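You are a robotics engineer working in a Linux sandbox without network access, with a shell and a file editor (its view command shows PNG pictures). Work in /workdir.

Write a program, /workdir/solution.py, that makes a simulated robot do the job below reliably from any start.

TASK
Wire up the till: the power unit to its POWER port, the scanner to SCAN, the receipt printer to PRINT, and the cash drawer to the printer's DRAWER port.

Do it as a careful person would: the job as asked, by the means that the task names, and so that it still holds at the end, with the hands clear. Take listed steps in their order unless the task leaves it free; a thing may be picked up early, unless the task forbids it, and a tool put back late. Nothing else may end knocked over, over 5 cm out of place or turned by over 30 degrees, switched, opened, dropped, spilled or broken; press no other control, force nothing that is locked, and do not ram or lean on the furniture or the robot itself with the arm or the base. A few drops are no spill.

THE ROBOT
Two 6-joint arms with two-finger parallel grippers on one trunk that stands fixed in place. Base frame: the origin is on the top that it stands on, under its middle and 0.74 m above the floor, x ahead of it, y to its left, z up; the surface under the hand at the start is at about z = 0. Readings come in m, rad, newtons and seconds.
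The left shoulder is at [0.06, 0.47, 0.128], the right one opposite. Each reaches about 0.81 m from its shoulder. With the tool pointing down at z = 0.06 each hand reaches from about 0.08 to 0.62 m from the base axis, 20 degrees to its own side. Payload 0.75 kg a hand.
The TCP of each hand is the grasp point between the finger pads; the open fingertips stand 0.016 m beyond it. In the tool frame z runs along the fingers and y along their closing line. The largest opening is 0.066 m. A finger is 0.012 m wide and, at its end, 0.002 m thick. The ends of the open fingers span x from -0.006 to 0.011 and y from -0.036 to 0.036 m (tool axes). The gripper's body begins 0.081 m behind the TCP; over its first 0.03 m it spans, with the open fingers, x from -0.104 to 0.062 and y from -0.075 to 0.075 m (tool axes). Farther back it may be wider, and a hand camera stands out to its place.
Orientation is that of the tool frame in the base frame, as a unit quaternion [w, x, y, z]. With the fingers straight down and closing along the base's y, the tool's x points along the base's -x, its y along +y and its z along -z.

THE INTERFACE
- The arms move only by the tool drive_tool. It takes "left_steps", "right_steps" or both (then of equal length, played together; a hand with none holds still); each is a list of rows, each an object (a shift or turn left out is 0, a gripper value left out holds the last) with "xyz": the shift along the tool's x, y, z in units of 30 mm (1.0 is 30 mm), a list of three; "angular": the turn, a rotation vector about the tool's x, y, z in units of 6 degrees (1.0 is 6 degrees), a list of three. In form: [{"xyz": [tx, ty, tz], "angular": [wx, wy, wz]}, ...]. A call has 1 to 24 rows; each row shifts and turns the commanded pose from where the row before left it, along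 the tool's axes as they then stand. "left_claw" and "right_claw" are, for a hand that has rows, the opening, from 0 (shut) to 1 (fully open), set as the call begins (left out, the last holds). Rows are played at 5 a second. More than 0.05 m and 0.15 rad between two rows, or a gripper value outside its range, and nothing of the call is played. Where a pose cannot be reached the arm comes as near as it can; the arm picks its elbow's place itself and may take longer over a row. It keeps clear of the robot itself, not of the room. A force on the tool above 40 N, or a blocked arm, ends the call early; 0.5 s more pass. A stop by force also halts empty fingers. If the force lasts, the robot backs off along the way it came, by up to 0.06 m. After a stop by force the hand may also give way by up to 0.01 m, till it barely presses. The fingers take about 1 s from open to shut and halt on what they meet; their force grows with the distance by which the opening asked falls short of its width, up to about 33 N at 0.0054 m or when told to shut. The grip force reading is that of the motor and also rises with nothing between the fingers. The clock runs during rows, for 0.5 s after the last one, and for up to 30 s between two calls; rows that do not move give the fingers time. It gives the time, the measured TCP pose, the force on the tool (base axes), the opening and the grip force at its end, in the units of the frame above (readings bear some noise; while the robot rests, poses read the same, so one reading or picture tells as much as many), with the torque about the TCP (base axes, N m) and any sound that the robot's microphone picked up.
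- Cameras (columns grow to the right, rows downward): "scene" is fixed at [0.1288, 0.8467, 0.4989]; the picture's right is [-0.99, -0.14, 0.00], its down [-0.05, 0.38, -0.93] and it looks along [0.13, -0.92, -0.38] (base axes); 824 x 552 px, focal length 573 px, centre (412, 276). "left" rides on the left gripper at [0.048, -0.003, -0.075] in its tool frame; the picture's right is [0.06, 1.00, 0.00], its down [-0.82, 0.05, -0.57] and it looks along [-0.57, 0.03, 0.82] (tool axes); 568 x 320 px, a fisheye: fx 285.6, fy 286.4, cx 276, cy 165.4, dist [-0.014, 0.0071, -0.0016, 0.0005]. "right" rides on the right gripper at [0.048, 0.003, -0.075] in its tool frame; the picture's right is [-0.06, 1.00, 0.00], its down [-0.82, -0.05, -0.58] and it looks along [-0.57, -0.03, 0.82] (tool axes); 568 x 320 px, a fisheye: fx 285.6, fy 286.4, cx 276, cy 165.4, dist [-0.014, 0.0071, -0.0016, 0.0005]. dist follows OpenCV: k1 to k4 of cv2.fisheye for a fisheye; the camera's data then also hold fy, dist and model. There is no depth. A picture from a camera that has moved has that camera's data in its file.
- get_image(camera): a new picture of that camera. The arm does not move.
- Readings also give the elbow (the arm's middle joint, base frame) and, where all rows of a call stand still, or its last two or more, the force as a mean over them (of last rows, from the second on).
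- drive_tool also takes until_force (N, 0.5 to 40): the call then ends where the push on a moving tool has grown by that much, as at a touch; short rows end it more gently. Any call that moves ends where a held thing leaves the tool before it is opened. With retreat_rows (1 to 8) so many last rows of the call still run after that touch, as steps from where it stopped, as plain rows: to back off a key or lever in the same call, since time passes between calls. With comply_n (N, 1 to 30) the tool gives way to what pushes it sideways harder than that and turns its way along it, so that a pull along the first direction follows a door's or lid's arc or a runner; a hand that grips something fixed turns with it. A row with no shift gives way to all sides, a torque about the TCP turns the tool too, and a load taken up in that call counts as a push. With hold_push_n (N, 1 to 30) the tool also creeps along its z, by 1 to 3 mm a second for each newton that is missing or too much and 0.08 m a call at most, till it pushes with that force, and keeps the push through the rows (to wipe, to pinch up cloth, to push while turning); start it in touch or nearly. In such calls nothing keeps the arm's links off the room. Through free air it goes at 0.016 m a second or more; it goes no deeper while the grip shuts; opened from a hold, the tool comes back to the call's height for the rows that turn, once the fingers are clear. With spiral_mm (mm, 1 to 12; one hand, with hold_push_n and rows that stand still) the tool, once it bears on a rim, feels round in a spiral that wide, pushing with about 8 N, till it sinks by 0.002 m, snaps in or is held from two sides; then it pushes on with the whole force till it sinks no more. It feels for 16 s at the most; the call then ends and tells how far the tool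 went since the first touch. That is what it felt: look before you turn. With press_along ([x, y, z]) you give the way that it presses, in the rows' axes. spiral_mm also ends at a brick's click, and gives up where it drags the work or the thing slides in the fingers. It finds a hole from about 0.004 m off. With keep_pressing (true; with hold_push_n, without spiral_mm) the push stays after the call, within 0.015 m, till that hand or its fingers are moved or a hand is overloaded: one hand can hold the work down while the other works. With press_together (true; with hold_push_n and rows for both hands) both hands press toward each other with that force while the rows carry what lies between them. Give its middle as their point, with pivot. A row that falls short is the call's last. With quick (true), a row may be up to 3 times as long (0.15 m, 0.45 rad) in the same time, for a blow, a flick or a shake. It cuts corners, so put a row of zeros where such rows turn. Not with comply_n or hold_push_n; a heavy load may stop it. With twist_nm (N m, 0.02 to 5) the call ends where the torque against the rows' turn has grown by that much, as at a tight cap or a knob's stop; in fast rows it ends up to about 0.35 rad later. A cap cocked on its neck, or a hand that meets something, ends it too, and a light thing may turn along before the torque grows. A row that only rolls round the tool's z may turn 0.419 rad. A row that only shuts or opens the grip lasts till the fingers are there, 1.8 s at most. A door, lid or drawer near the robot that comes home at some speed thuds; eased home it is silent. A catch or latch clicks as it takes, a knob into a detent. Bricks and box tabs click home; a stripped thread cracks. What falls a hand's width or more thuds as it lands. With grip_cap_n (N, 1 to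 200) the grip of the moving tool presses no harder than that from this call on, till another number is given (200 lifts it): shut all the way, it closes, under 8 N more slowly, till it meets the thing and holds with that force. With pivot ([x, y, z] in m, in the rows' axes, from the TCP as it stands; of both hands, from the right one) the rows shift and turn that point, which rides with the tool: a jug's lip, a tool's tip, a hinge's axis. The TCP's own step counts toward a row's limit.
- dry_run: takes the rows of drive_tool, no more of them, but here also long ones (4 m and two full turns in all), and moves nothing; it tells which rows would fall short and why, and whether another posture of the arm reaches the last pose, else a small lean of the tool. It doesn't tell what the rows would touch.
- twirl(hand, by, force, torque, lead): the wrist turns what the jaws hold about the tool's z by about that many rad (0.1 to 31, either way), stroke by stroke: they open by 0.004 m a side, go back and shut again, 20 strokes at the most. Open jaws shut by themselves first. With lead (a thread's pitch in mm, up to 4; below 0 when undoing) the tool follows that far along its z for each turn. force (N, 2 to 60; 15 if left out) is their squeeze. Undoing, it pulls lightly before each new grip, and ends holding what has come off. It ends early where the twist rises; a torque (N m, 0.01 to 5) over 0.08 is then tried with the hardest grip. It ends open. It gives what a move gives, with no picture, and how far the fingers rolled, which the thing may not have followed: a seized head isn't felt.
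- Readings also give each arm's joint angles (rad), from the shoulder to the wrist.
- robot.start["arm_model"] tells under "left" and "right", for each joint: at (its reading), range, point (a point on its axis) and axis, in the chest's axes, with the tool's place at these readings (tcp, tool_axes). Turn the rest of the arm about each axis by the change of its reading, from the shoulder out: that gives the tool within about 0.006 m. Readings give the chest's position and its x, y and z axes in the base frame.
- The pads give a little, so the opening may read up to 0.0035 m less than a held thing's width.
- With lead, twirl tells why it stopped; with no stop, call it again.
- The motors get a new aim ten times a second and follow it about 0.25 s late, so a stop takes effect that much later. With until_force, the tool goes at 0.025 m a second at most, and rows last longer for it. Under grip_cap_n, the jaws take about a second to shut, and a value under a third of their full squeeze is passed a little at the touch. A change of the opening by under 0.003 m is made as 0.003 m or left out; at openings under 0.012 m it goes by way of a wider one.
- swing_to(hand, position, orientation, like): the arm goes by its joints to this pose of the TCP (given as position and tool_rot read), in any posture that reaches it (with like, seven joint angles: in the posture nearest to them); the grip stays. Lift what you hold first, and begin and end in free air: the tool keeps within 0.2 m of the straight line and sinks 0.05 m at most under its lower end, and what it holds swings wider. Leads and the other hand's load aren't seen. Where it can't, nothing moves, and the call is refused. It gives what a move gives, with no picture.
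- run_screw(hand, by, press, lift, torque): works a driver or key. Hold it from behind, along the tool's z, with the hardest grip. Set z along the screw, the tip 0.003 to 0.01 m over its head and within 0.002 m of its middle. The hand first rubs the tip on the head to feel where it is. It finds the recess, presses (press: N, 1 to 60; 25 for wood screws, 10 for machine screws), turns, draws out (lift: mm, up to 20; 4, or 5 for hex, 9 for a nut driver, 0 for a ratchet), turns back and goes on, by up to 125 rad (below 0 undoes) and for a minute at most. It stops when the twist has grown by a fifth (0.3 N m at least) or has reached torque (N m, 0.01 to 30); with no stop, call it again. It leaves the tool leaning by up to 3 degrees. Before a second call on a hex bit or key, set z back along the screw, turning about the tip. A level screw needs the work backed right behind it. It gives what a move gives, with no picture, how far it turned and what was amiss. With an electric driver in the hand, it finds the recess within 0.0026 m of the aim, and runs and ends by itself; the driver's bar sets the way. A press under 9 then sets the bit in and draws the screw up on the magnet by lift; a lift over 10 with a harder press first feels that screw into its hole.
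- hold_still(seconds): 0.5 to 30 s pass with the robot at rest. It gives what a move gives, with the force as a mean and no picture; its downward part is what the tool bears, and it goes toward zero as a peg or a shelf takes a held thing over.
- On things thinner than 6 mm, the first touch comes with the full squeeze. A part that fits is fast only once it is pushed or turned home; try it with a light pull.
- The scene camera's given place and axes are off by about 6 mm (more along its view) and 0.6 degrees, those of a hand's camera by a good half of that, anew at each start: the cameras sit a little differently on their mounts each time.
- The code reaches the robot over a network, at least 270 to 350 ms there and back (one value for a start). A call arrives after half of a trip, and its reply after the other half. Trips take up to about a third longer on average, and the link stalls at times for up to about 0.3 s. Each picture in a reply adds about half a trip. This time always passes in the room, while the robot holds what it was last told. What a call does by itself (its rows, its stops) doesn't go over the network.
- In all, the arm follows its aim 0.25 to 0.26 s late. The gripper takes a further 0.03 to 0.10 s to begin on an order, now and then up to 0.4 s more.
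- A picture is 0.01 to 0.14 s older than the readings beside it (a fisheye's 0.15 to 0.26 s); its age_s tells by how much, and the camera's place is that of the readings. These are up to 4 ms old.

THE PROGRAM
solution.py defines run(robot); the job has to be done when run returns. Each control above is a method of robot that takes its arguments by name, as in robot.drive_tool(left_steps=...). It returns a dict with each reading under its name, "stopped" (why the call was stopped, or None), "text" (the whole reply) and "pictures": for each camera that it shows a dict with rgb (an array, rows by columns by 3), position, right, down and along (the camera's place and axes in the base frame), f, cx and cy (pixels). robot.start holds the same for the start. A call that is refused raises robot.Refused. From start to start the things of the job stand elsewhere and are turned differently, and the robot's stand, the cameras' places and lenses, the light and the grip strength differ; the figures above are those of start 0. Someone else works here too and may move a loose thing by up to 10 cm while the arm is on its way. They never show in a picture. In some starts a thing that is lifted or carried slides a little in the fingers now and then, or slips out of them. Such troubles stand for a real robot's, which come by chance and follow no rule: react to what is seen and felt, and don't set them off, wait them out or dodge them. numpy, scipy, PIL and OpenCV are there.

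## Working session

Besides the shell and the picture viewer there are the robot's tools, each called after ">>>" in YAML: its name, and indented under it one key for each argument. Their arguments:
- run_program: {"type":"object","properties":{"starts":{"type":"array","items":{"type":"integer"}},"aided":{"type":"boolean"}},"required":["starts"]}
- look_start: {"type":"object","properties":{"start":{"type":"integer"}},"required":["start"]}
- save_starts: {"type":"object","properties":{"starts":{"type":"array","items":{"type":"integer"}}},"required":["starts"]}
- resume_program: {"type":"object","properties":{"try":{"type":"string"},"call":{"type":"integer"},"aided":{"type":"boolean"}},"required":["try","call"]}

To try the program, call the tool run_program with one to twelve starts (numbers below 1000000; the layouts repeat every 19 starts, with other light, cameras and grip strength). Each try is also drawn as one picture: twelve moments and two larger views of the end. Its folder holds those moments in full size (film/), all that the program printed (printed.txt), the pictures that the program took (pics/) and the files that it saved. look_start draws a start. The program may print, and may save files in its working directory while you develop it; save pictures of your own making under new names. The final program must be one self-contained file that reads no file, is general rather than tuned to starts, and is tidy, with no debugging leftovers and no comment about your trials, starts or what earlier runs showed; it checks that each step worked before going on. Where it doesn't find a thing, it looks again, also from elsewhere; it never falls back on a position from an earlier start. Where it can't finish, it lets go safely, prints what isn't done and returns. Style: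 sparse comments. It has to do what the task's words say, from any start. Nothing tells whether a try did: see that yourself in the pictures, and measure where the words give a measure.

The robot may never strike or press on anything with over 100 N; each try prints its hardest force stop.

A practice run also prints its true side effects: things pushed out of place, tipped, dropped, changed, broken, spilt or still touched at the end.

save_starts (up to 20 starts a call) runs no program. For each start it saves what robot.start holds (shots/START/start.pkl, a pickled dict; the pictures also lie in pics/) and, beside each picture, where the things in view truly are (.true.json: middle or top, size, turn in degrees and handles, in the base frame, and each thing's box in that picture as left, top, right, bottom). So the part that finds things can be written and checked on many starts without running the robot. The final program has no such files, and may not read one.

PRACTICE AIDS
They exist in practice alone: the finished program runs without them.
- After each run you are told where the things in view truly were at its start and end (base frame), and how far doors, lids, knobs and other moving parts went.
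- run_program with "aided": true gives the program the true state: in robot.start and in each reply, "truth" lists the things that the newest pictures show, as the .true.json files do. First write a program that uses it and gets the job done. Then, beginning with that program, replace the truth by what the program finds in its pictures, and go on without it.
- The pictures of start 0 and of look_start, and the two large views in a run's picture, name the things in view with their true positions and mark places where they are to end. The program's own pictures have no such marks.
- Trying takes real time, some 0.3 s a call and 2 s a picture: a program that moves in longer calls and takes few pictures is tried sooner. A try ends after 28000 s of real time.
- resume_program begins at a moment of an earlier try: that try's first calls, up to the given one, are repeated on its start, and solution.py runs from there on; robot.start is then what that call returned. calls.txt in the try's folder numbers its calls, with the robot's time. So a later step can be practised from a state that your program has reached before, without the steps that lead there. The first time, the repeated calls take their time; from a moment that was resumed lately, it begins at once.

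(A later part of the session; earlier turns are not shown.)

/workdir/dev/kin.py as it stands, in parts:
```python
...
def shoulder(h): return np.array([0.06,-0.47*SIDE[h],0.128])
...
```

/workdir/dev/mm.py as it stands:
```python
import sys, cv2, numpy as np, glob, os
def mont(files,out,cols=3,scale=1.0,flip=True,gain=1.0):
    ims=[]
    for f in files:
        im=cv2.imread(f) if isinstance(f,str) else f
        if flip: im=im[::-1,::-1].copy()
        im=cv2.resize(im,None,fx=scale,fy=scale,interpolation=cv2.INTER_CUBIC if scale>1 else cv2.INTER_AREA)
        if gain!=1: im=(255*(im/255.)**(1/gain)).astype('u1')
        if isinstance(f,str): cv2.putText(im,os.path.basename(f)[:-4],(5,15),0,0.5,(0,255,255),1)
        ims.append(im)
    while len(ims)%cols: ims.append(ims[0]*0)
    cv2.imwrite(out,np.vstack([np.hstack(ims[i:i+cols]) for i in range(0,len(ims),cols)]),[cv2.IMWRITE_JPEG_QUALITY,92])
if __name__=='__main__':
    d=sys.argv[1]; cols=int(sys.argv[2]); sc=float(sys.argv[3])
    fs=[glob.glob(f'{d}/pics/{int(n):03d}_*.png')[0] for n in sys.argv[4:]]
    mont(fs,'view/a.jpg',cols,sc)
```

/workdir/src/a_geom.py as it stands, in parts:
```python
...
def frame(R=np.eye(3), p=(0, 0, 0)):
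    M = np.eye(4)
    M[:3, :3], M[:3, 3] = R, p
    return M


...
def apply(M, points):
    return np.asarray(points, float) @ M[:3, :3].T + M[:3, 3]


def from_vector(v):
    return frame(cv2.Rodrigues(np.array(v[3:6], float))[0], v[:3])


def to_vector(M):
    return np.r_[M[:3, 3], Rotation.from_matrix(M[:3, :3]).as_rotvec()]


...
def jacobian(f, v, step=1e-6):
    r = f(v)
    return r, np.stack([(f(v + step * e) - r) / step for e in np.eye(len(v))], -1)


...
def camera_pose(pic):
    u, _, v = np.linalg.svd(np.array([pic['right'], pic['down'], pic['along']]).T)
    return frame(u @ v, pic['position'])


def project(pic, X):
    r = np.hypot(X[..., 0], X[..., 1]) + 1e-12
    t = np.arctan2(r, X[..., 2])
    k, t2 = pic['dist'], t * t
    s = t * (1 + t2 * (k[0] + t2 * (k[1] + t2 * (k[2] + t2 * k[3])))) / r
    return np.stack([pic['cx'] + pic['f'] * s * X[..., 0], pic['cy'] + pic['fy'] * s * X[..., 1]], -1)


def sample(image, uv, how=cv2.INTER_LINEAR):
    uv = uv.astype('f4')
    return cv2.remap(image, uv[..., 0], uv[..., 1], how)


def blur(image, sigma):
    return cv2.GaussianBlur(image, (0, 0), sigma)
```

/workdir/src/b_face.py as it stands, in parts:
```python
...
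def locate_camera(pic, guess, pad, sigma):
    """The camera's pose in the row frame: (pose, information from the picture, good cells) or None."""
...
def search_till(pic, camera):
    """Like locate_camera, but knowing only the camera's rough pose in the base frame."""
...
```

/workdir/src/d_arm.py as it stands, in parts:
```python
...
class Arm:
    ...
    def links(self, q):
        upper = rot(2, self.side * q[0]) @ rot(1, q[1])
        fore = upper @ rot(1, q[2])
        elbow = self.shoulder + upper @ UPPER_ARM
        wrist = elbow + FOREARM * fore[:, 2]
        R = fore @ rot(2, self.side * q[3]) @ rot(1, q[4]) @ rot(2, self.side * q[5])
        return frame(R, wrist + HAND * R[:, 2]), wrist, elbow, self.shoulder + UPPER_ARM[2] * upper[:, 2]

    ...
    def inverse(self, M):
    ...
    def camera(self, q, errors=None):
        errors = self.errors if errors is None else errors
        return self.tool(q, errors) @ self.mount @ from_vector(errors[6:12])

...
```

>>> run_program:
  starts: [15,3,13,4]
  aided: true

```text
start 15: the program ran to its end; ended at 79 s after 48 calls; force stops 0; side effects: none; picture: runs/008_start15/film.png
truly, at the start (base frame, m): red lead middle [0.329, 0.056, 0.003]; red plug middle [0.308, 0.28, 0.008], turned 5.0 degrees; red plug middle [0.349, -0.167, 0.008], turned -175.0 degrees; yellow lead middle [0.291, -0.181, 0.003]; yellow plug middle [0.26, 0.043, 0.008], turned 9.0 degrees; yellow plug middle [0.322, -0.405, 0.008], turned -172.0 degrees; blue lead middle [0.249, 0.041, 0.003]; blue plug middle [0.27, 0.263, 0.008], turned -5.0 degrees; blue plug middle [0.232, -0.183, 0.008], turned 175.0 degrees; black lead middle [0.292, -0.069, 0.003]; black plug middle [0.24, 0.148, 0.008],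 turned 21.0 degrees; black plug middle [0.324, -0.291, 0.008], turned -172.0 degrees
truly, at the end (base frame, m): red lead middle [0.329, 0.056, 0.003]; red plug middle [0.308, 0.28, 0.008], turned 5.0 degrees; red plug middle [0.349, -0.167, 0.008], turned -175.0 degrees; yellow lead middle [0.291, -0.181, 0.003]; yellow plug middle [0.26, 0.043, 0.008], turned 9.0 degrees; yellow plug middle [0.322, -0.405, 0.008], turned -172.0 degrees; blue lead middle [0.249, 0.041, 0.003]; blue plug middle [0.27, 0.263, 0.008], turned -5.0 degrees; blue plug middle [0.232, -0.183, 0.008], turned 175.0 degrees; black lead middle [0.292, -0.069, 0.003]; black plug middle [0.24, 0.148, 0.008], turned 21.0 degrees; black plug middle [0.324, -0.291, 0.008], turned -172.0 degrees; front fence middle [0.338, 0.594, 0.029], turned 0.0 degrees; lane divider middle [0.368, 0.642, 0.038], turned -90.0 degrees; fittings block middle [0.338, 0.642, 0.01], turned -90.0 degrees; lane divider middle [0.368, 0.69, 0.038], turned -90.0 degrees
left 56 [0.382 0.064 0.033] [ 0.4 -3.6  6. ]
no right [0.2  0.04 0.3  0.   0.  ]
right 33 [0.377 0.077 0.031] [ 4.1 -0.8  1.1]

start 3: the program ran to its end; ended at 74 s after 48 calls; force stops 0; side effects: none; picture: runs/008_start3/film.png
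truly, at the start (base frame, m): red lead middle [0.236, 0.061, 0.003]; red plug middle [0.255, 0.284, 0.008], turned -5.0 degrees; red plug middle [0.216, -0.163, 0.008], turned 175.0 degrees; yellow lead middle [0.154, -0.087, 0.003]; yellow plug middle [0.163, 0.139, 0.008], turned -2.0 degrees; yellow plug middle [0.145, -0.312, 0.008], turned 178.0 degrees; blue lead middle [0.111, 0.109, 0.003]; blue plug middle [0.153, 0.329, 0.008], turned -12.0 degrees; blue plug middle [0.082, -0.112, 0.008], turned 174.0 degrees; black lead middle [0.043, -0.118, 0.003]; black plug middle [0.075, 0.104, 0.008], turned -8.0 degrees; black plug middle [0.012, -0.34, 0.008], turned 172.0 degrees
truly, at the end (base frame, m): red lead middle [0.236, 0.061, 0.003]; red plug middle [0.255, 0.284, 0.008], turned -5.0 degrees; red plug middle [0.216, -0.163, 0.008], turned 175.0 degrees; yellow lead middle [0.154, -0.087, 0.003]; yellow plug middle [0.163, 0.139, 0.008], turned -2.0 degrees; yellow plug middle [0.145, -0.312, 0.008], turned 178.0 degrees; blue lead middle [0.111, 0.109, 0.003]; blue plug middle [0.153, 0.329, 0.008], turned -12.0 degrees; blue plug middle [0.082, -0.112, 0.008], turned 174.0 degrees; black lead middle [0.043, -0.118, 0.003]; black plug middle [0.075, 0.104, 0.008], turned -8.0 degrees; black plug middle [0.012, -0.34, 0.008], turned 172.0 degrees; front fence middle [0.238, 0.594, 0.029], turned 0.0 degrees; lane divider middle [0.268, 0.642, 0.038], turned -90.0 degrees; fittings block middle [0.238, 0.642, 0.01], turned -90.0 degrees; lane divider middle [0.268, 0.69, 0.038], turned -90.0 degrees
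left 49 [0.275 0.07  0.027] [ 2.  -0.2  1.5]
no right [0.2  0.04 0.3  0.   0.  ]
right 43 [0.285 0.077 0.028] [4.3 0.6 0.1]

start 13: the program ran to its end; ended at 73 s after 48 calls; force stops 0; side effects: none; picture: runs/008_start13/film.png
truly, at the start (base frame, m): red lead middle [0.326, 0.162, 0.004]; red plug middle [0.35, 0.386, 0.008], turned -8.0 degrees; red plug middle [0.3, -0.061, 0.011], turned 171.0 degrees; yellow lead middle [0.264, -0.127, 0.004]; yellow plug middle [0.305, 0.095, 0.008], turned -15.0 degrees; yellow plug middle [0.251, -0.352, 0.008], turned -179.0 degrees; blue lead middle [0.283, 0.094, 0.003]; blue plug middle [0.257, 0.316, 0.008], turned 7.0 degrees; blue plug middle [0.312, -0.128, 0.008], turned -174.0 degrees; black lead middle [0.269, -0.159, 0.004]; black plug middle [0.245, 0.064, 0.008], turned 6.0 degrees; black plug middle [0.301, -0.38, 0.008], turned -173.0 degrees
truly, at the end (base frame, m): red lead middle [0.326, 0.162, 0.004]; red plug middle [0.35, 0.386, 0.008], turned -8.0 degrees; red plug middle [0.3, -0.061, 0.011], turned 171.0 degrees; yellow lead middle [0.264, -0.127, 0.004]; yellow plug middle [0.305, 0.095, 0.008], turned -15.0 degrees; yellow plug middle [0.251, -0.352, 0.008], turned -179.0 degrees; blue lead middle [0.283, 0.094, 0.003]; blue plug middle [0.257, 0.316, 0.008], turned 7.0 degrees; blue plug middle [0.312, -0.128, 0.008], turned -174.0 degrees; black lead middle [0.269, -0.159, 0.004]; black plug middle [0.245, 0.064, 0.008], turned 6.0 degrees; black plug middle [0.301, -0.38, 0.008], turned -173.0 degrees; front fence middle [0.338, 0.594, 0.029], turned 0.0 degrees; lane divider middle [0.368, 0.642, 0.038], turned -90.0 degrees; price ticket middle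 [0.263, 0.66, 0.03], turned -90.0 degrees; price ticket middle [0.213, 0.66, 0.03], turned -90.0 degrees
left 40 [0.39  0.079 0.026] [-0.8  0.8 -1.9]
no right [0.2  0.04 0.3  0.   0.  ]
right 36 [0.381 0.069 0.03 ] [-1.2  1.8 -1. ]

start 4: the program ran to its end; ended at 80 s after 48 calls; force stops 0; side effects: none; picture: runs/008_start4/film.png
truly, at the start (base frame, m): red lead middle [0.335, 0.177, 0.003]; red plug middle [0.334, 0.402, 0.008], turned 0.0 degrees; red plug middle [0.336, -0.047, 0.008], turned -180.0 degrees; yellow lead middle [0.258, -0.18, 0.003]; yellow plug middle [0.271, 0.045, 0.008], turned -3.0 degrees; yellow plug middle [0.246, -0.406, 0.008], turned 177.0 degrees; blue lead middle [0.305, -0.038, 0.003]; blue plug middle [0.272, 0.183, 0.008], turned 9.0 degrees; blue plug middle [0.339, -0.26, 0.008], turned -171.0 degrees; black lead middle [0.119, -0.025, 0.003]; black plug middle [0.161, 0.195, 0.008], turned -11.0 degrees; black plug middle [0.076, -0.245, 0.008], turned 169.0 degrees; front fence middle [0.338, 0.544, 0.029], turned 0.0 degrees; lane divider middle [0.368, 0.592, 0.038], turned -90.0 degrees; price ticket middle [0.263, 0.61, 0.03], turned -90.0 degrees; lane divider middle [0.368, 0.64, 0.038], turned -90.0 degrees
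truly, at the end (base frame, m): red lead middle [0.335, 0.177, 0.003]; red plug middle [0.334, 0.402, 0.008], turned 0.0 degrees; red plug middle [0.336, -0.047, 0.008], turned -180.0 degrees; yellow lead middle [0.258, -0.18, 0.003]; yellow plug middle [0.271, 0.045, 0.008], turned -3.0 degrees; yellow plug middle [0.246, -0.406, 0.008], turned 177.0 degrees; blue lead middle [0.305, -0.038, 0.003]; blue plug middle [0.272, 0.183, 0.008], turned 9.0 degrees; blue plug middle [0.339, -0.26, 0.008], turned -171.0 degrees; black lead middle [0.119, -0.025, 0.003]; black plug middle [0.161, 0.195, 0.008], turned -11.0 degrees; black plug middle [0.076, -0.245, 0.008], turned 169.0 degrees; front fence middle [0.338, 0.544, 0.029], turned 0.0 degrees; lane divider middle [0.368, 0.592, 0.038], turned -90.0 degrees; price ticket middle [0.263, 0.61, 0.03], turned -90.0 degrees; fittings block middle [0.338, 0.592, 0.01], turned -90.0 degrees
left 29 [0.376 0.021 0.026] [-0.1  1.4 -1.6]
no right [0.2  0.04 0.3  0.   0.  ]
right 32 [0.385 0.032 0.025] [ 2.3  2.4 -1.1]
```

```bash
cd /workdir; python3 - <<'E'
import json,glob
for s in range(19):
    o={}
    for f in glob.glob(f'shots/{s}/pics/*.true.json'):
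        for t in json.load(open(f))['things']:
            if 'fence' in t['name'] or 'divider' in t['name']: o[t['name']]=t['centre'][:2]
    print(s,o)
E
cat > dev/t2.py <<'E'
import pickle,time,sys
for f in ('a_geom','b_face','d_arm'): exec(open(f'/workdir/src/{f}.py').read())
np.set_printoptions(suppress=True,precision=1,linewidth=190)
OUT={}
for run in sys.argv[1:]:
    D=pickle.load(open(f'runs/{run}/log.pkl','rb')); arms={h:Arm(h,D['start']) for h in ('left','right')}; obs=[]; last={}
    for n,k,r in D['calls']:
        if n!='get_image': rd=r; continue
        h=k['camera']; a=arms[h]; pic=r['pictures'][h]; pic['gray']=pic['rgb'][...,:2].astype('f4').mean(-1); C=camera_pose(pic)
        q=a.inverse(C@inv(a.mount))
        if h not in last:
            fit=search_till(pic,C); row=frame(p=C[:3,3]-fit[0][:3,3]); last[h]=(row,inv(C)@row@fit[0])
        row,E=last[h]; fit=locate_camera(pic,inv(row)@C@E,25,(0.02,0.06))
        obs.append(dict(h=h,q=q,fit=fit,pic=pic,truth=r['truth'],rd=rd))
    print(run,[o['fit'] and o['fit'][2] for o in obs])
    OUT[run]=dict(obs=obs,start=D['start'],row=row)
pickle.dump(OUT,open('dev/obs.pkl','wb'))
E
python3 dev/t2.py 008_start15 008_start3 008_start13 008_start4
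```

```text
0 {}
1 {}
2 {}
3 {}
4 {'front fence': [0.338, 0.544], 'lane divider': [0.368, 0.64]}
5 {}
6 {}
7 {}
8 {}
9 {}
10 {}
11 {}
12 {}
13 {}
14 {}
15 {}
16 {}
17 {}
18 {}
008_start15 [56, 28, 57, 39, 38, 19, 23, 26, 34, 29, 44, 32, 27, 46, 24, 52, 20, 20, None, 19, 26, 17]
008_start3 [49, 29, 43, 22, 45, 26, 18, 33, 44, 29, None, 43, 30, 44, 27, 47, 18, 22, None, 13, 27, None]
008_start13 [40, 32, 34, 16, 46, 24, 16, 36, 28, 30, 23, 36, 31, 45, 22, 47, 18, 24, 18, 21, 29, 17]
008_start4 [29, 32, 43, 21, 41, 20, 22, 29, 35, 26, 25, 32, 30, 35, 24, 47, 18, 21, 14, 25, 31, 7]
```

```bash
cd /workdir; cat > dev/t3.py <<'E'
import pickle,time,sys
for f in ('a_geom','b_face','d_arm'): exec(open(f'/workdir/src/{f}.py').read())
from scipy.optimize import least_squares
np.set_printoptions(suppress=True,precision=1,linewidth=190)
OUT=pickle.load(open('dev/obs.pkl','rb'))
def grav(a,q):
    def U(q):
        M,w,e,t=a.links(q); return np.array(9.81*(0.8*(0.5*e[2]+0.5*a.shoulder[2])+0.75*(0.45*w[2]+0.55*e[2])+0.95*apply(M,[-0.012,0,-0.12])[2]))
    return jacobian(U,q)[1]
mode=sys.argv[1]; verbose=len(sys.argv)>2
for run,D in OUT.items():
    arms={h:Arm(h,D['start']) for h in ('left','right')}; obs=[o for o in D['obs'] if o['fit'] and o['fit'][2]>=15]
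    for o in obs:
        cov=inv(o['fit'][1]+np.diag(np.repeat([0.02,0.06],3)**-2.))*2+np.diag(np.repeat([0.0007,0.003],3)**2); o['W']=np.linalg.cholesky(inv(cov)).T; o['g']=grav(arms[o['h']],o['q'])
    sig=np.r_[0.02,0.02,0.02,0.04,0.04,0.04,[0.003]*3,[0.005]*3,np.array([1e-9,0.005,0.005,0.02,0.02,0.02])*(1 if 'g' in mode else 1e-6),np.array([1e-9,0.01,0.01,0.01,0.01,0.01])*(1 if 'b' in mode else 1e-6),np.full(6,0.02)*(1 if 's' in mode else 1e-6)]
    N=len(sig); S=np.r_[0.1,0.1,0.001,0.01,sig,sig]
    def res(x,o):
        v=x*S; row=frame(rot(2,v[3]),(0.38+v[0],0.07+v[1],0.032+v[2])); e=v[4:4+N] if o['h']=='left' else v[4+N:]
        q=o['q']-e[12:18]*o['g']-e[18:24]*np.tanh(o['g']/0.05)+e[24:30]*(o['q']-[1,0.3,1.8,0,1,1])
        return to_vector(inv(row@o['fit'][0])@arms[o['h']].camera(q,e))
    r=least_squares(lambda x:np.concatenate([o['W']@res(x,o) for o in obs]+[x]),np.zeros(len(S)),method='lm'); v=r.x*S
    print(run,'cost %.0f n %d'%(2*r.cost,6*len(obs)),1000*(v[:4]+[0.38,0.07,0.032,0]))
    for h,e in (('left',v[4:4+N]),('right',v[4+N:])):
        R=np.array([res(r.x,o) for o in obs if o['h']==h]); print('  ',h,(1000*e[abs(sig)>1e-5]).round().astype(int),'rms',1000*R.std(0))
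        if verbose:
            for o in obs:
                if o['h']==h: print('      ',o['q'],1000*res(r.x,o),o['W']@res(r.x,o))
E
for m in 0 g b s gb gbs; do echo == $m; python3 dev/t3.py $m; done
```

```text
== 0
008_start15 cost 55 n 126 [380.9  75.3  31.9  -0.4]
   left [  -3    1    1    9    3 -127    5   -1   -2   -1    2    3] rms [0.3 0.6 0.4 1.9 1.6 1.2]
   right [-20 -10   6  77   6 -16   2   1   5  -3  -2  -2] rms [0.7 0.6 0.5 3.4 1.4 2.2]
008_start3 cost 61 n 108 [280.3  76.9  31.9   3.7]
   left [-11  -7  -2  34  19 -48   2   4   2   4   1   1] rms [0.6 0.8 0.4 3.9 2.6 2.7]
   right [-20  -7   6  82  -7 -45   4   1  -4   2  -1  -2] rms [1.2 0.7 0.4 3.5 5.1 1.7]
008_start13 cost 54 n 132 [384.3  74.5  31.   -2. ]
   left [  5   4  -2  -6 -10  40  -1   2  -7  -7   2   1] rms [0.7 0.6 0.4 2.6 2.5 1.3]
   right [  9   4   0 -23 -15 -16   4   2   3  -3   0  -1] rms [1.1 1.3 0.3 4.3 5.6 1.6]
008_start4 cost 50 n 120 [379.6  28.1  31.7   7.5]
   left [  1  -8   7 -13  12  47   3   2  -1   0  -1  -2] rms [0.4 1.2 0.3 3.8 1.9 2.1]
   right [  3  -6   6  33 -14 -56  -4   1  -4   5   2   1] rms [0.4 1.2 0.2 4.3 1.4 2.5]
== g
008_start15 cost 47 n 126 [380.7  76.2  32.1   1.1]
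   left [  -3   -6    3    9    4 -125    5   -1   -3    0    2    3    1    0   -4   -1   -2] rms [0.4 0.6 0.3 2.2 1.1 1. ]
   right [-20  -9   0  76   7 -17   2   1   5  -3  -2  -2   0   1   7  -3  -1] rms [0.6 0.6 0.4 3.3 1.3 1.8]
008_start3 cost 56 n 108 [280.4  77.1  31.6   3.9]
   left [-11 -10  -8  36  17 -50   2   5   2   1   2   2   0   2   0   6  -7] rms [0.5 0.7 0.3 3.5 2.3 2.5]
   right [-20  -6  -1  79  -8 -46   4   0  -4   2  -1  -2   0   2  10  -2   0] rms [1.1 0.7 0.4 3.2 5.  1.6]
008_start13 cost 49 n 132 [384.6  74.8  31.   -1.5]
   left [  4   4  -4  -5 -10  40  -1   2  -7  -6   2   1   0   0  -7  -2   0] rms [0.7 0.6 0.4 2.7 2.4 1.1]
   right [  8  11  -5 -23 -15 -16   4   2   3  -3   1   0  -1   1   0  -5  -1] rms [1.1 1.1 0.3 4.3 5.4 1.3]
008_start4 cost 47 n 120 [379.9  28.4  31.4   7.9]
   left [  0  -6   1 -13  11  47   3   2  -1   1  -1  -2   0   2   2  -4  -3] rms [0.4 1.2 0.2 3.5 1.8 2.2]
   right [  2  -1   4  33 -14 -57  -4   1  -4   4   3   2  -1   0   4  -1  -1] rms [0.3 1.1 0.3 4.2 1.3 1.9]
== b
008_start15 cost 54 n 126 [380.9  75.3  31.9  -0.3]
   left [  -3    1    0   10    3 -127    5   -1   -3    0    2    3    0    0   -1    0    0] rms [0.3 0.6 0.3 1.8 1.5 1.3]
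   right [-20  -8   5  77   6 -16   2   1   5  -3  -2  -2  -2   1   1   0  -1] rms [0.7 0.6 0.5 3.5 1.4 2.2]
008_start3 cost 56 n 108 [280.5  76.9  31.6   3.4]
   left [-11  -6  -2  35  19 -50   2   4   3   1   0   1  -1   0   2   3  -4] rms [0.5 0.8 0.4 3.8 2.6 1.9]
   right [-20  -6   5  77  -7 -45   4   1  -4   1  -1  -2  -1   1   5   0   0] rms [1.2 0.7 0.4 3.5 5.1 1.7]
008_start13 cost 52 n 132 [384.2  74.3  31.3  -2. ]
   left [  5   3  -2  -6 -10  41  -1   2  -7  -6   2   1   1  -1  -2  -1   0] rms [0.7 0.6 0.4 2.7 2.3 1.2]
   right [  9   3   0 -23 -15 -15   4   2   3  -3   1  -1   1   0  -1  -1   0] rms [1.1 1.3 0.3 4.2 5.7 1.5]
008_start4 cost 50 n 120 [379.5  28.   31.8   7.6]
   left [  1  -6   6 -12  12  47   3   2  -1   1  -1  -2  -2   1  -1   0  -2] rms [0.4 1.2 0.3 3.8 1.9 1.9]
   right [  3  -5   5  33 -14 -56  -4   1  -4   5   2   1  -1   1   1   0  -1] rms [0.4 1.2 0.2 4.3 1.4 2.5]
== s
008_start15 cost 45 n 126 [380.8  76.5  32.1   1.3]
   left [  -4   -2    4    8    4 -125    5   -1   -2    1    2    3    1    4   -1    1   -1   -1] rms [0.4 0.6 0.3 2.2 1.1 0.8]
   right [-19  -9   4  76   6 -17   2   1   5  -3  -2  -2   0  -3  -3  -3  -1   0] rms [0.5 0.7 0.4 3.4 1.1 2.1]
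008_start3 cost 52 n 108 [280.1  76.9  31.8   3.8]
   left [-11  -8  -1  32  18 -46   2   4   2   6   1   2   0  -1  -2  -2   4  -2] rms [0.5 0.8 0.4 3.9 2.6 1.9]
   right [-17  -8   7  78  -7 -45   4   0  -4   2  -1  -2  -5  -2  -3  -7   1  -1] rms [1.  0.7 0.4 2.6 5.1 1.5]
008_start13 cost 47 n 132 [384.5  74.9  31.   -1.2]
   left [  4   4  -3  -6 -10  41  -1   2  -7  -7   2   1  -2   1   2   1   1  -1] rms [0.7 0.6 0.3 2.6 2.4 1.2]
   right [  9   7  -4 -24 -14 -17   4   2   3  -3   2   0  -2  -4   0  -2   4  -1] rms [1.1 1.1 0.3 4.3 5.8 0.9]
008_start4 cost 44 n 120 [379.6  28.1  31.8   7.2]
   left [  0  -7   6 -13  12  46   3   2  -1   1  -1  -2   0   1   2   0   5   0] rms [0.3 1.2 0.3 3.6 1.5 2.1]
   right [  3  -4   3  34 -13 -56  -5   1  -4   4   2   1  -3   0   3  -1   2   0] rms [0.4 1.1 0.3 4.2 1.  1.6]
== gb
008_start15 cost 46 n 126 [380.6  76.3  32.1   1.2]
   left [  -3   -5    2    9    4 -125    5   -1   -3    1    3    3    1    0   -1    1    0   -1    0   -1   -1   -2] rms [0.4 0.6 0.3 2.2 1.1 0.9]
   right [-19  -7   1  76   7 -17   2   1   5  -3  -2  -2   0   1  12  -4   0  -2   0  -3   1  -1] rms [0.6 0.6 0.4 3.2 1.1 1.8]
008_start3 cost 51 n 108 [280.5  77.2  31.5   3.8]
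   left [-12  -8  -6  35  18 -50   2   4   2   2   2   2   0   2  -6  -1  -1  -2  -1   4   2  -6] rms [0.4 0.7 0.3 3.8 2.  1.6]
   right [-20  -5   0  74  -8 -46   4   0  -4   1  -1  -2   0   2  10  -5   0  -1   0   5   1   0] rms [1.1 0.7 0.4 3.2 5.  1.6]
008_start13 cost 48 n 132 [384.6  74.8  31.   -1.4]
   left [  4   3  -4  -5 -10  41  -1   2  -7  -6   2   1   0   1  -2   0   0   1  -1  -2  -1   0] rms [0.7 0.6 0.4 2.7 2.3 1.2]
   right [  8   9  -4 -23 -15 -16   4   2   3  -3   1   0  -1   0   1  -6   0   2  -1  -1   0  -1] rms [1.1 1.1 0.3 4.3 5.5 1.3]
008_start4 cost 45 n 120 [379.9  28.6  31.4   8. ]
   left [  0  -6   0 -13  11  46   3   2  -1   1  -1  -2   0   3  11  -4  -1  -1   0  -3   0  -3] rms [0.3 1.1 0.2 3.1 1.8 1.7]
   right [  2   0   3  33 -14 -57  -4   1  -4   4   3   2  -1   0   5  -3   0   0   1  -1   1  -1] rms [0.3 1.1 0.3 4.2 1.3 1.8]
== gbs
008_start15 cost 42 n 126 [380.8  76.2  32.1   1.2]
   left [  -3   -5    2    8    4 -124    5   -1   -3    1    2    3    1    0    3   -3    0   -1    1   -1    0    0    1    0   -1    2   -2   -1] rms [0.3 0.5 0.3 2.2 1.1 0.9]
   right [-19   3   5  75   7 -16   2   1   5  -2  -2  -2  -2   0  12  -5   0   1   1  -2   0   0  -1  10  -4   0  -3  -1] rms [0.5 0.7 0.3 3.2 1.2 1.8]
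008_start3 cost 45 n 108 [280.3  77.   31.5   3.8]
   left [-12  -5  -3  35  17 -49   2   4   2   2   1   2   0   1 -10   9  -1  -1  -1   4   1  -5   1   2  -1  -2   6   0] rms [0.4 0.7 0.3 3.7 1.8 1.5]
   right [-17   1   2  71  -7 -44   4   0  -4   2  -1  -2  -2   1   4  -1   1   0   1   4   0   3  -5   7  -3  -7   0  -2] rms [0.9 0.7 0.4 2.5 5.  1.2]
008_start13 cost 44 n 132 [384.6  74.4  31.2  -1.6]
   left [ 5 -2 -7 -6 -9 41 -1  2 -7 -6  2  1  1  1 -4 -6  0  0 -2 -1  0  2 -3 -5  2 -3 -1 -2] rms [0.7 0.6 0.3 2.6 2.5 1.3]
   right [  9   8  -2 -23 -15 -16   4   2   3  -2   1   0  -1   0  -2  -1   0   2   0  -2   0   0  -2   0   0  -5   3  -1] rms [1.  1.  0.2 4.1 5.7 1. ]
008_start4 cost 40 n 120 [379.6  28.4  31.6   7.2]
   left [  0   1  -1 -12  11  46   4   2  -1   0  -1  -2  -1   3  13   4   0   0   0  -3   0  -2   0   8   2   2   5   1] rms [0.3 1.1 0.2 3.1 1.3 1.7]
   right [  4   3   1  34 -14 -56  -4   1  -4   4   2   1  -1   0   5  -1   0   1   0  -1   1  -1  -4   6   3  -1   3   0] rms [0.4 1.1 0.3 4.1 0.9 1.4]
```

```bash
cd /workdir; cat > dev/t4.py <<'E'
import pickle,sys; sys.path.insert(0,'dev')
for f in ('a_geom','b_face','d_arm'): exec(open(f'/workdir/src/{f}.py').read())
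from mm import mont
OUT=pickle.load(open('dev/obs.pkl','rb')); ims=[]
for run,D in list(OUT.items())[:2]:
    for i in (8,19):
        o=D['obs'][i]; a=Arm(o['h'],D['start']); im=o['pic']['rgb'][...,::-1].copy(); im=cv2.resize(im,None,fx=3,fy=3,interpolation=cv2.INTER_CUBIC); im=(255*(im/255.)**0.6).astype('u1')
        for s in (1,-1):
            P=np.array([(-0.03,0.039,-0.045),(-0.004,0.033,0.016),(0.008,0.033,0.016),(0.032,0.059,-0.042)])*[1,s,1]
            P=np.vstack([np.linspace(P[k],P[k+1],10) for k in range(3)])
            for u in project(o['pic'],apply(inv(a.mount),P)): cv2.circle(im,tuple(((u+.5)*3).astype(int).tolist()),2,(0,255,0),-1)
        ims.append(im[200:800,330:1330]); print(o['rd'][o['h']+'_finger_gap'],to_vector(a.mount))
mont(ims,'view/a.jpg',2,0.8)
E
python3 dev/t4.py
```

```text
0.066 [ 0.04881564 -0.00336068 -0.07368527 -0.48901663 -0.45998612  1.4566101 ]
0.066 [ 0.04752768  0.0029184  -0.07528973 -0.46696122 -0.49661481  1.57310977]
0.066 [ 0.04738173 -0.00165939 -0.07366341 -0.48705807 -0.46151365  1.45894742]
0.066 [ 0.0484353   0.00253448 -0.07506016 -0.46748548 -0.49799222  1.57215487]
```

View /workdir/view/a.jpg

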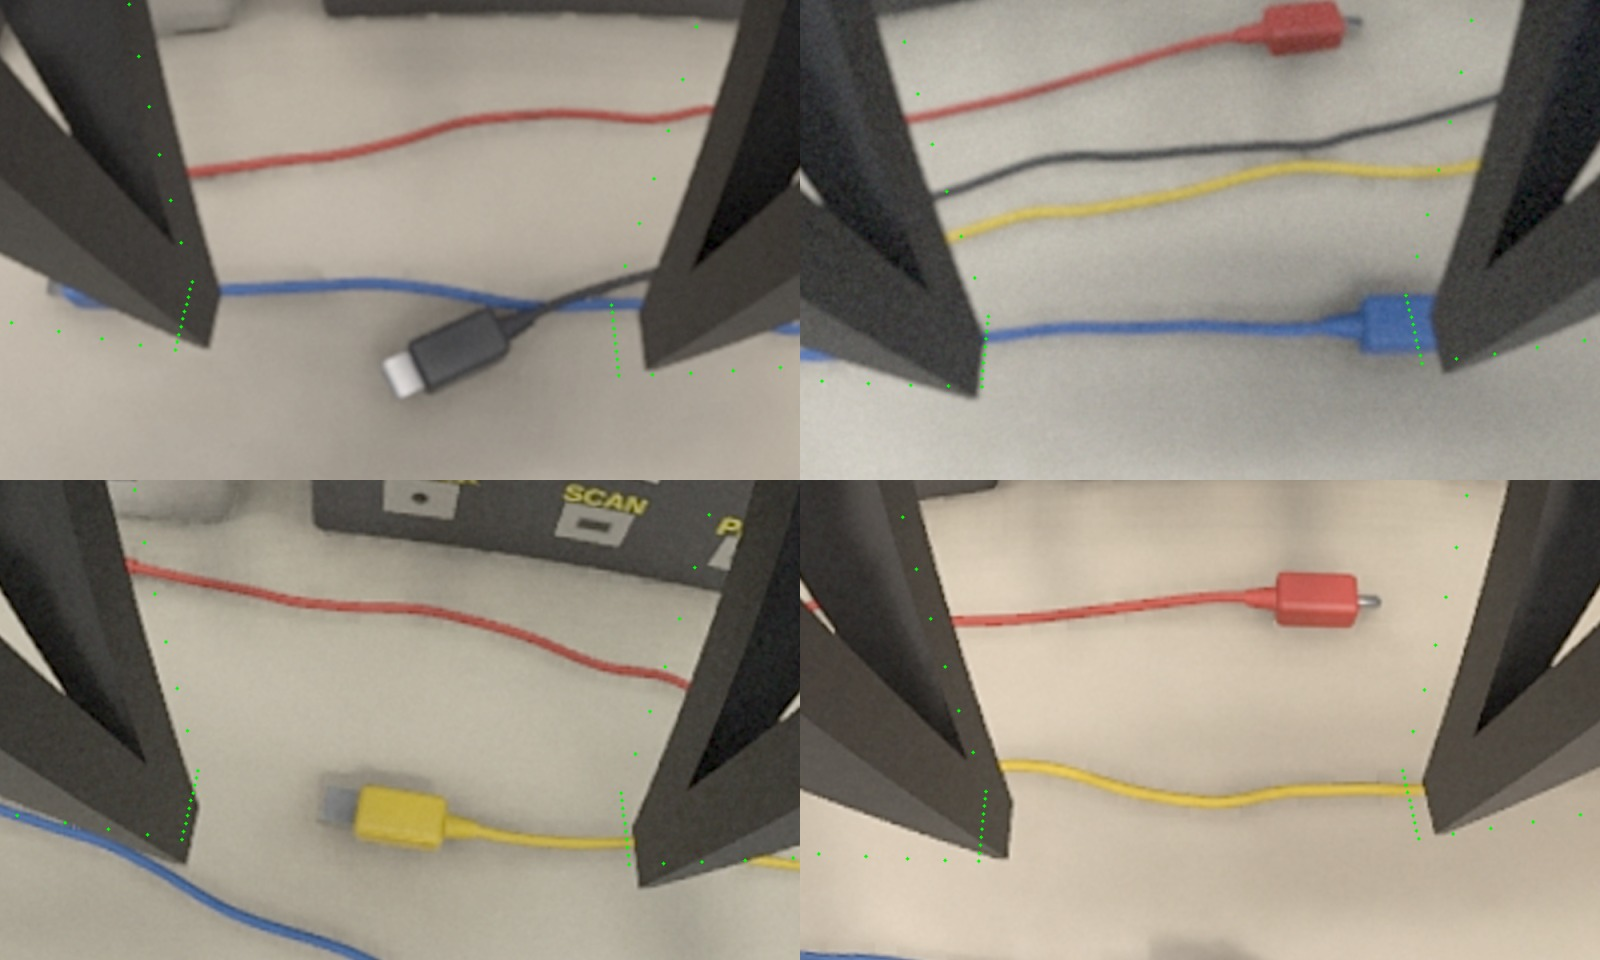

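```bash
cd /workdir; cat > dev/t5.py <<'E'
import pickle,sys; sys.path.insert(0,'dev')
for f in ('a_geom','b_face','d_arm'): exec(open(f'/workdir/src/{f}.py').read())
from mm import mont
from scipy.optimize import least_squares
np.set_printoptions(suppress=True,precision=2,linewidth=190)
OUT=pickle.load(open('dev/obs.pkl','rb')); ims=[]; V=[]
for run,D in OUT.items():
    for h in ('left','right'):
        a=Arm(h,D['start']); ps=[o['pic'] for o in D['obs'] if o['h']==h]
        g=np.sort([blur(p['gray'],0.6) for p in ps],0)[-2]; V.append(dict(pic=ps[0],g=g,mount=a.mount,name=run+h))
def pts(m):
    tipf,tipr,y=m[0],m[1],33+m[2]
    K=np.array([(tipf-26+m[3],y+6,-45),(tipf,y,16),(tipr,y+m[4],16),(tipr+24+m[5],y+26,-42)])/1000
    P=[];Dn=[]
    for k,(a,b,n) in enumerate(((0.62,0.97,14),(0.15,0.85,8),(0.04,0.3,14))):
        P.append(K[k]+np.linspace(a,b,n)[:,None]*(K[k+1]-K[k])); Dn+=[K[k+1]-K[k]]*n
    P=np.vstack(P);Dn=np.array(Dn); return np.vstack([P,P*[1,-1,1]]),np.vstack([Dn,-Dn*[1,-1,1]])
def uvn(v,m,x):
    P,Dn=pts(m); C=inv(v['mount']@from_vector(x)); uv=project(v['pic'],apply(C,P)); t=project(v['pic'],apply(C,P+0.01*Dn))-uv; t/=norm(t,axis=1)[:,None]
    return uv,np.stack([t[:,1],-t[:,0]],-1)
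m=np.array([-2,8,0,0,1,0.]); X=np.zeros((len(V),6)); sig=np.repeat([0.003,0.005],3)
for reach in (22,12,6,3,3):
    for v,x in zip(V,X):
        uv,n=uvn(v,m,x); t=np.arange(-reach,reach+.1,0.25); pr=sample(v['g'],uv[:,None]+t[:,None]*n[:,None]); d=pr[:,4:]-pr[:,:-4]
        if reach==22: sg=np.sign(np.median(pr[:,-1]-pr[:,0]))
        d=np.maximum(d*sg,0); d=np.maximum(d-0.5*d.max(1)[:,None],0); v['e']=uv+n*((d*t[2:-2]).sum(1)/(d.sum(1)+1e-9))[:,None]; v['n']=n
    def f(z):
        out=[]
        for v,x in zip(V,z[6:].reshape(-1,6)): out+=[((uvn(v,z[:6],x*sig)[0]-v['e'])*v['n']).sum(1)/0.3,x]
        return np.concatenate(out)
    r=least_squares(f,np.r_[m,(X/sig).ravel()],loss='soft_l1',max_nfev=15); m=r.x[:6]; X=r.x[6:].reshape(-1,6)*sig
    print(sg,m,np.median(abs(r.fun))*0.3)
for v,x in zip(V,X):
    print(v['name'],1000*x)
    im=cv2.cvtColor(cv2.resize(v['g'],None,fx=3,fy=3).astype('u1'),cv2.COLOR_GRAY2BGR)
    for u in uvn(v,m,x)[0]: cv2.circle(im,tuple(((u+.5)*3).astype(int).tolist()),2,(0,255,0),-1)
    ims.append(im)
mont(ims[:4],'view/a.jpg',2,0.4)
E
python3 dev/t5.py
```

```text
1.0 [ -2.41   8.42   0.65   4.77  -0.04 -11.94] 0.2852579541688243
1.0 [ -2.05   8.44   0.29   4.26   0.05 -12.47] 0.1865025801167138
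1.0 [ -0.39   9.74  -0.6    4.02   0.07 -12.63] 0.07890191879150868
1.0 [ -0.37   9.76  -0.67   4.     0.07 -12.65] 0.07982740158894028
1.0 [ -0.38   9.76  -0.66   3.99   0.07 -12.65] 0.08121582199937155
008_start15left [ 4.1  -1.47 -0.85  0.68  6.36  4.29]
008_start15right [ 2.09 -1.14  6.87 -1.39 -7.22 -4.35]
008_start3left [0.29 1.94 2.67 0.36 7.16 4.77]
008_start3right [ 4.52 -1.1  -1.88  1.7  -7.91 -0.2 ]
008_start13left [-2.26  1.3  -6.6  -2.68  4.91 -0.99]
008_start13right [ 3.41  0.61  5.61 -2.29 -2.74 -5.23]
008_start4left [3.22 0.81 0.84 0.26 3.36 0.77]
008_start4right [-4.39 -2.02 -2.34  4.91 -0.27 -4.23]
```

View /workdir/view/a.jpg

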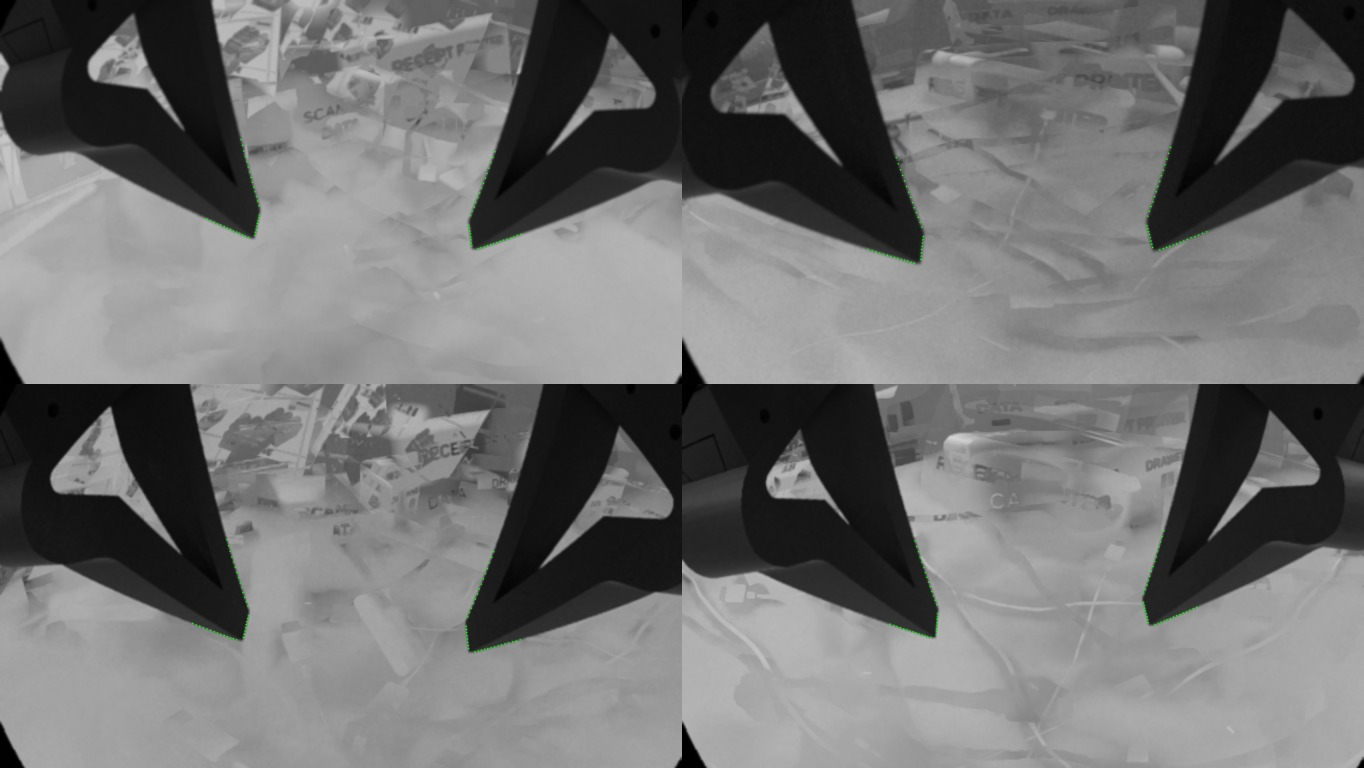

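```bash
cd /workdir; cat > dev/t6.py <<'E'
import pickle,sys; sys.path.insert(0,'dev')
for f in ('a_geom','b_face','d_arm'): exec(open(f'/workdir/src/{f}.py').read())
np.set_printoptions(suppress=True,precision=1,linewidth=190)
for run in sys.argv[1:]:
    D=pickle.load(open(f'runs/{run}/log.pkl','rb')); arms={h:Arm(h,D['start']) for h in ('left','right')}; rec={h:[] for h in arms}
    for n,k,r in D['calls']:
        if n=='get_image':
            a=arms[k['camera']]; rec[a.name][-1].append(a.inverse(camera_pose(r['pictures'][a.name])@inv(a.mount))); continue
        for h,a in arms.items():
            if h+'_steps' not in k: continue
            qs=[a.inverse(a.aim)]
            for row in k[h+'_steps']:
                a.aim=a.aim@from_vector(np.r_[np.array(row['xyz'])*0.03,np.radians(6)*np.array(row.get('angular',[0,0,0]))]); qs.append(a.inverse(a.aim))
            if len(qs)<3 or qs[-3] is None: continue
            rec[h].append([qs[-1]-qs[-3],qs[-1],np.delete(r[h+'_joint angles'],2)])
    for h in arms:
        R=[x for x in rec[h] if len(x)==4]; v=np.array([x[0] for x in R]); d=1000*np.array([x[1]-x[2] for x in R]); c=1000*np.array([x[3]-x[2] for x in R])
        print(run,h,' | '.join('%.0f±%.0f %.0f±%.0f'%(d[v[:,j]>0.005,j].mean(),d[v[:,j]>0.005,j].std(),d[v[:,j]<-0.005,j].mean(),d[v[:,j]<-0.005,j].std()) for j in range(6)),'creep',c.std(0))
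E
python3 dev/t6.py 008_start15 008_start3 008_start13 008_start4 2>&1 | grep -v -i warn
```

```text
008_start15 left 4±2 -5±3 | 6±4 -3±7 | 6±5 -9±8 | -1±2 -4±4 | 5±3 -1±5 | 7±2 -6±6 creep [1.2 1.6 1.3 1.4 1.6 1.2]
008_start15 right 4±1 -7±4 | 11±3 -4±9 | 3±4 -12±6 | 4±4 -3±5 | 1±4 -4±4 | 6±6 -15±5 creep [1.6 1.1 1.8 2.6 2.4 2.4]
008_start3 left 17±21 -49±68 | -23±32 -53±65 | 36±41 60±73 | 48±44 -1±2 | 7±45 11±21 | -11±25 -184±123 creep [3.9 3.  3.4 4.  3.1 5.4]
008_start3 right 3±1 -9±4 | 5±3 -10±4 | 3±3 -12±2 | 7±3 5±2 | 1±3 -4±3 | 3±6 -10±1 creep [0.6 1.  1.4 1.2 1.  1.1]
008_start13 left 3±5 -5±3 | 10±2 -0±6 | 2±2 -14±3 | -4±10 -2±1 | 4±2 -1±2 | 3±5 1±5 creep [1.  1.8 2.1 1.8 1.8 2.4]
008_start13 right -0±1 -4±3 | 9±3 -7±6 | 5±6 -8±4 | 2±5 -2±4 | 3±2 -2±8 | 5±3 -11±4 creep [1.2 0.9 2.1 2.1 1.2 2.4]
008_start4 left 5±3 -7±2 | -5±8 -23±12 | 12±5 -9±12 | 12±5 5±4 | -3±6 -8±5 | 4±5 -7±7 creep [1.2 1.  1.7 0.8 1.8 1.5]
008_start4 right 5±1 -7±5 | 5±2 -12±5 | 9±3 -3±5 | 7±5 1±3 | -5±7 -5±7 | 8±5 -9±9 creep [0.8 1.4 0.9 1.6 0.9 1.7]
```

```bash
cd /workdir; cat > dev/tx.py <<'E'
import pickle,sys
for run in sys.argv[1:]:
    D=pickle.load(open(f'runs/{run}/log.pkl','rb'))
    for i,(n,k,r) in enumerate(D['calls']):
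        x=[l for l in r['text'].split('\n') if not l.startswith(('left_','right_','chest','time','hardest','stops','left joints','right joints'))]
        if n!='get_image' and x: print(run,i+1,x,[a for a in r if not a.startswith(('left_','right_','chest','time'))])
E
python3 dev/tx.py 008_start15 008_start3 008_start13 008_start4 | cut -c1-600
```

```text
008_start3 13 ["left hand out of reach, approached as far as the arm can: row 4 (row 4: the arm would meet the robot's body; short by 0.029 m and 0.105 rad)"] ['stopped', 'text', 'left hand out of reach, approached as far as the arm can', "left joints allow a turn about the tool's z of", 'truth', 'pictures']
008_start3 36 ['the right upper arm leant on something, up to 28 N'] ['stopped', 'text', "right joints allow a turn about the tool's z of", 'the right upper arm leant on something, up to 28 N', 'truth', 'pictures']
008_start3 38 ['the right upper arm leant on something, up to 28 N'] ['stopped', 'text', "right joints allow a turn about the tool's z of", 'the right upper arm leant on something, up to 28 N', 'truth', 'pictures']
```

```bash
cd /workdir; cat > dev/t7.py <<'E'
import pickle,sys; sys.path.insert(0,'dev')
for f in ('a_geom','b_face','d_arm'): exec(open(f'/workdir/src/{f}.py').read())
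np.set_printoptions(suppress=True,precision=3,linewidth=190)
D=pickle.load(open('runs/008_start3/log.pkl','rb')); arms={h:Arm(h,D['start']) for h in ('left','right')}
for i,(n,k,r) in enumerate(D['calls']):
    if n=='drive_tool' and (32<i<42 or 10<i<17):
        h='right' if i>25 else 'left'; q=np.delete(r[h+'_joint angles'],2); M,w,e,t=arms[h].links(q); print(i+1,q,M[:3,3],w,e,t,r[h+'_ft_force'])
from mm import mont
OUT=pickle.load(open('dev/obs.pkl','rb')); ims=[]
B=[(0,130,270,350,80),(0,100,153,237,80),(10,80,165,225,165),(0,250,-110,110,80),(100,200,-130,130,330),(0,180,-275,-145,95),(15,150,-265,-155,115),(0,300,-498,-312,80),(-500,300,-651,-650,100)]
for run,i in (('008_start15',21),('008_start3',16),('008_start15',9),('008_start15',7),('008_start15',18),('008_start15',20)):
    o=OUT[run]['obs'][i]
    if not o['fit']: continue
    C=o['fit'][0]; im=cv2.resize(o['pic']['rgb'][::-1,::-1,::-1],None,fx=2,fy=2,interpolation=cv2.INTER_CUBIC); im=(255*(im/255.)**0.6).astype('u1')
    for x0,x1,y0,y1,z in B:
        V=np.array(list(itertools.product((x0,x1),(y0,y1),(-32,z-32))))/1000
        for a,b in itertools.combinations(V,2):
            if (a!=b).sum()==1:
                X=apply(inv(C),np.linspace(a,b,30)); u=(np.array([567,319])-project(o['pic'],X[X[:,2]>0])+.5)*2
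                cv2.polylines(im,[u.astype('i4')],False,(0,255,0),1)
    ims.append(im)
mont(ims,'view/a.jpg',2,0.8,flip=False)
E
python3 dev/t7.py
```

```text
13 [ 1.478 -0.611  2.8   -0.761  1.016  2.032] [0.189 0.346 0.073] [0.071 0.349 0.234] [0.049 0.593 0.408] [0.044 0.641 0.374] [-1.4, -2.0, -1.3]
15 [ 1.433 -0.813  2.669 -0.353  1.051  1.155] [0.141 0.319 0.109] [0.075 0.36  0.293] [0.036 0.645 0.377] [0.03  0.686 0.334] [-0.9, -0.7, -2.1]
17 [ 1.332 -0.408  2.468 -0.213  0.606  0.442] [0.153 0.191 0.111] [0.107 0.275 0.286] [0.045 0.533 0.427] [0.032 0.586 0.403] [-2.5, 2.9, 0.4]
34 [ 1.557  0.044  2.208 -0.787  1.051  1.595] [ 0.187 -0.166  0.079] [ 0.064 -0.164  0.236] [ 0.061 -0.397  0.425] [ 0.06  -0.457  0.428] [0.5, 3.2, -2.6]
36 [ 1.41  -0.363  2.651 -0.805  0.915  1.922] [ 0.204 -0.296  0.07 ] [ 0.088 -0.297  0.232] [ 0.052 -0.52   0.43 ] [ 0.043 -0.575  0.408] [-1.0, 5.7, -3.6]
38 [ 1.442 -0.288  2.332 -0.377  1.201  1.941] [ 0.157 -0.256  0.109] [ 0.091 -0.233  0.296] [ 0.056 -0.498  0.433] [ 0.049 -0.555  0.416] [1.1, -3.4, -2.1]
40 [ 1.436  0.309  1.655 -0.237  1.55   2.604] [ 0.154 -0.125  0.1  ] [ 0.117 -0.049  0.281] [ 0.08  -0.323  0.396] [ 0.072 -0.38   0.414] [-1.1, -5.1, -0.7]
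42 [1.299 0.072 1.834 0.164 1.295 1.246] [ 0.125 -0.121  0.127] [ 0.158 -0.119  0.324] [ 0.082 -0.392  0.423] [ 0.066 -0.449  0.427] [1.5, 4.6, -0.1]
```

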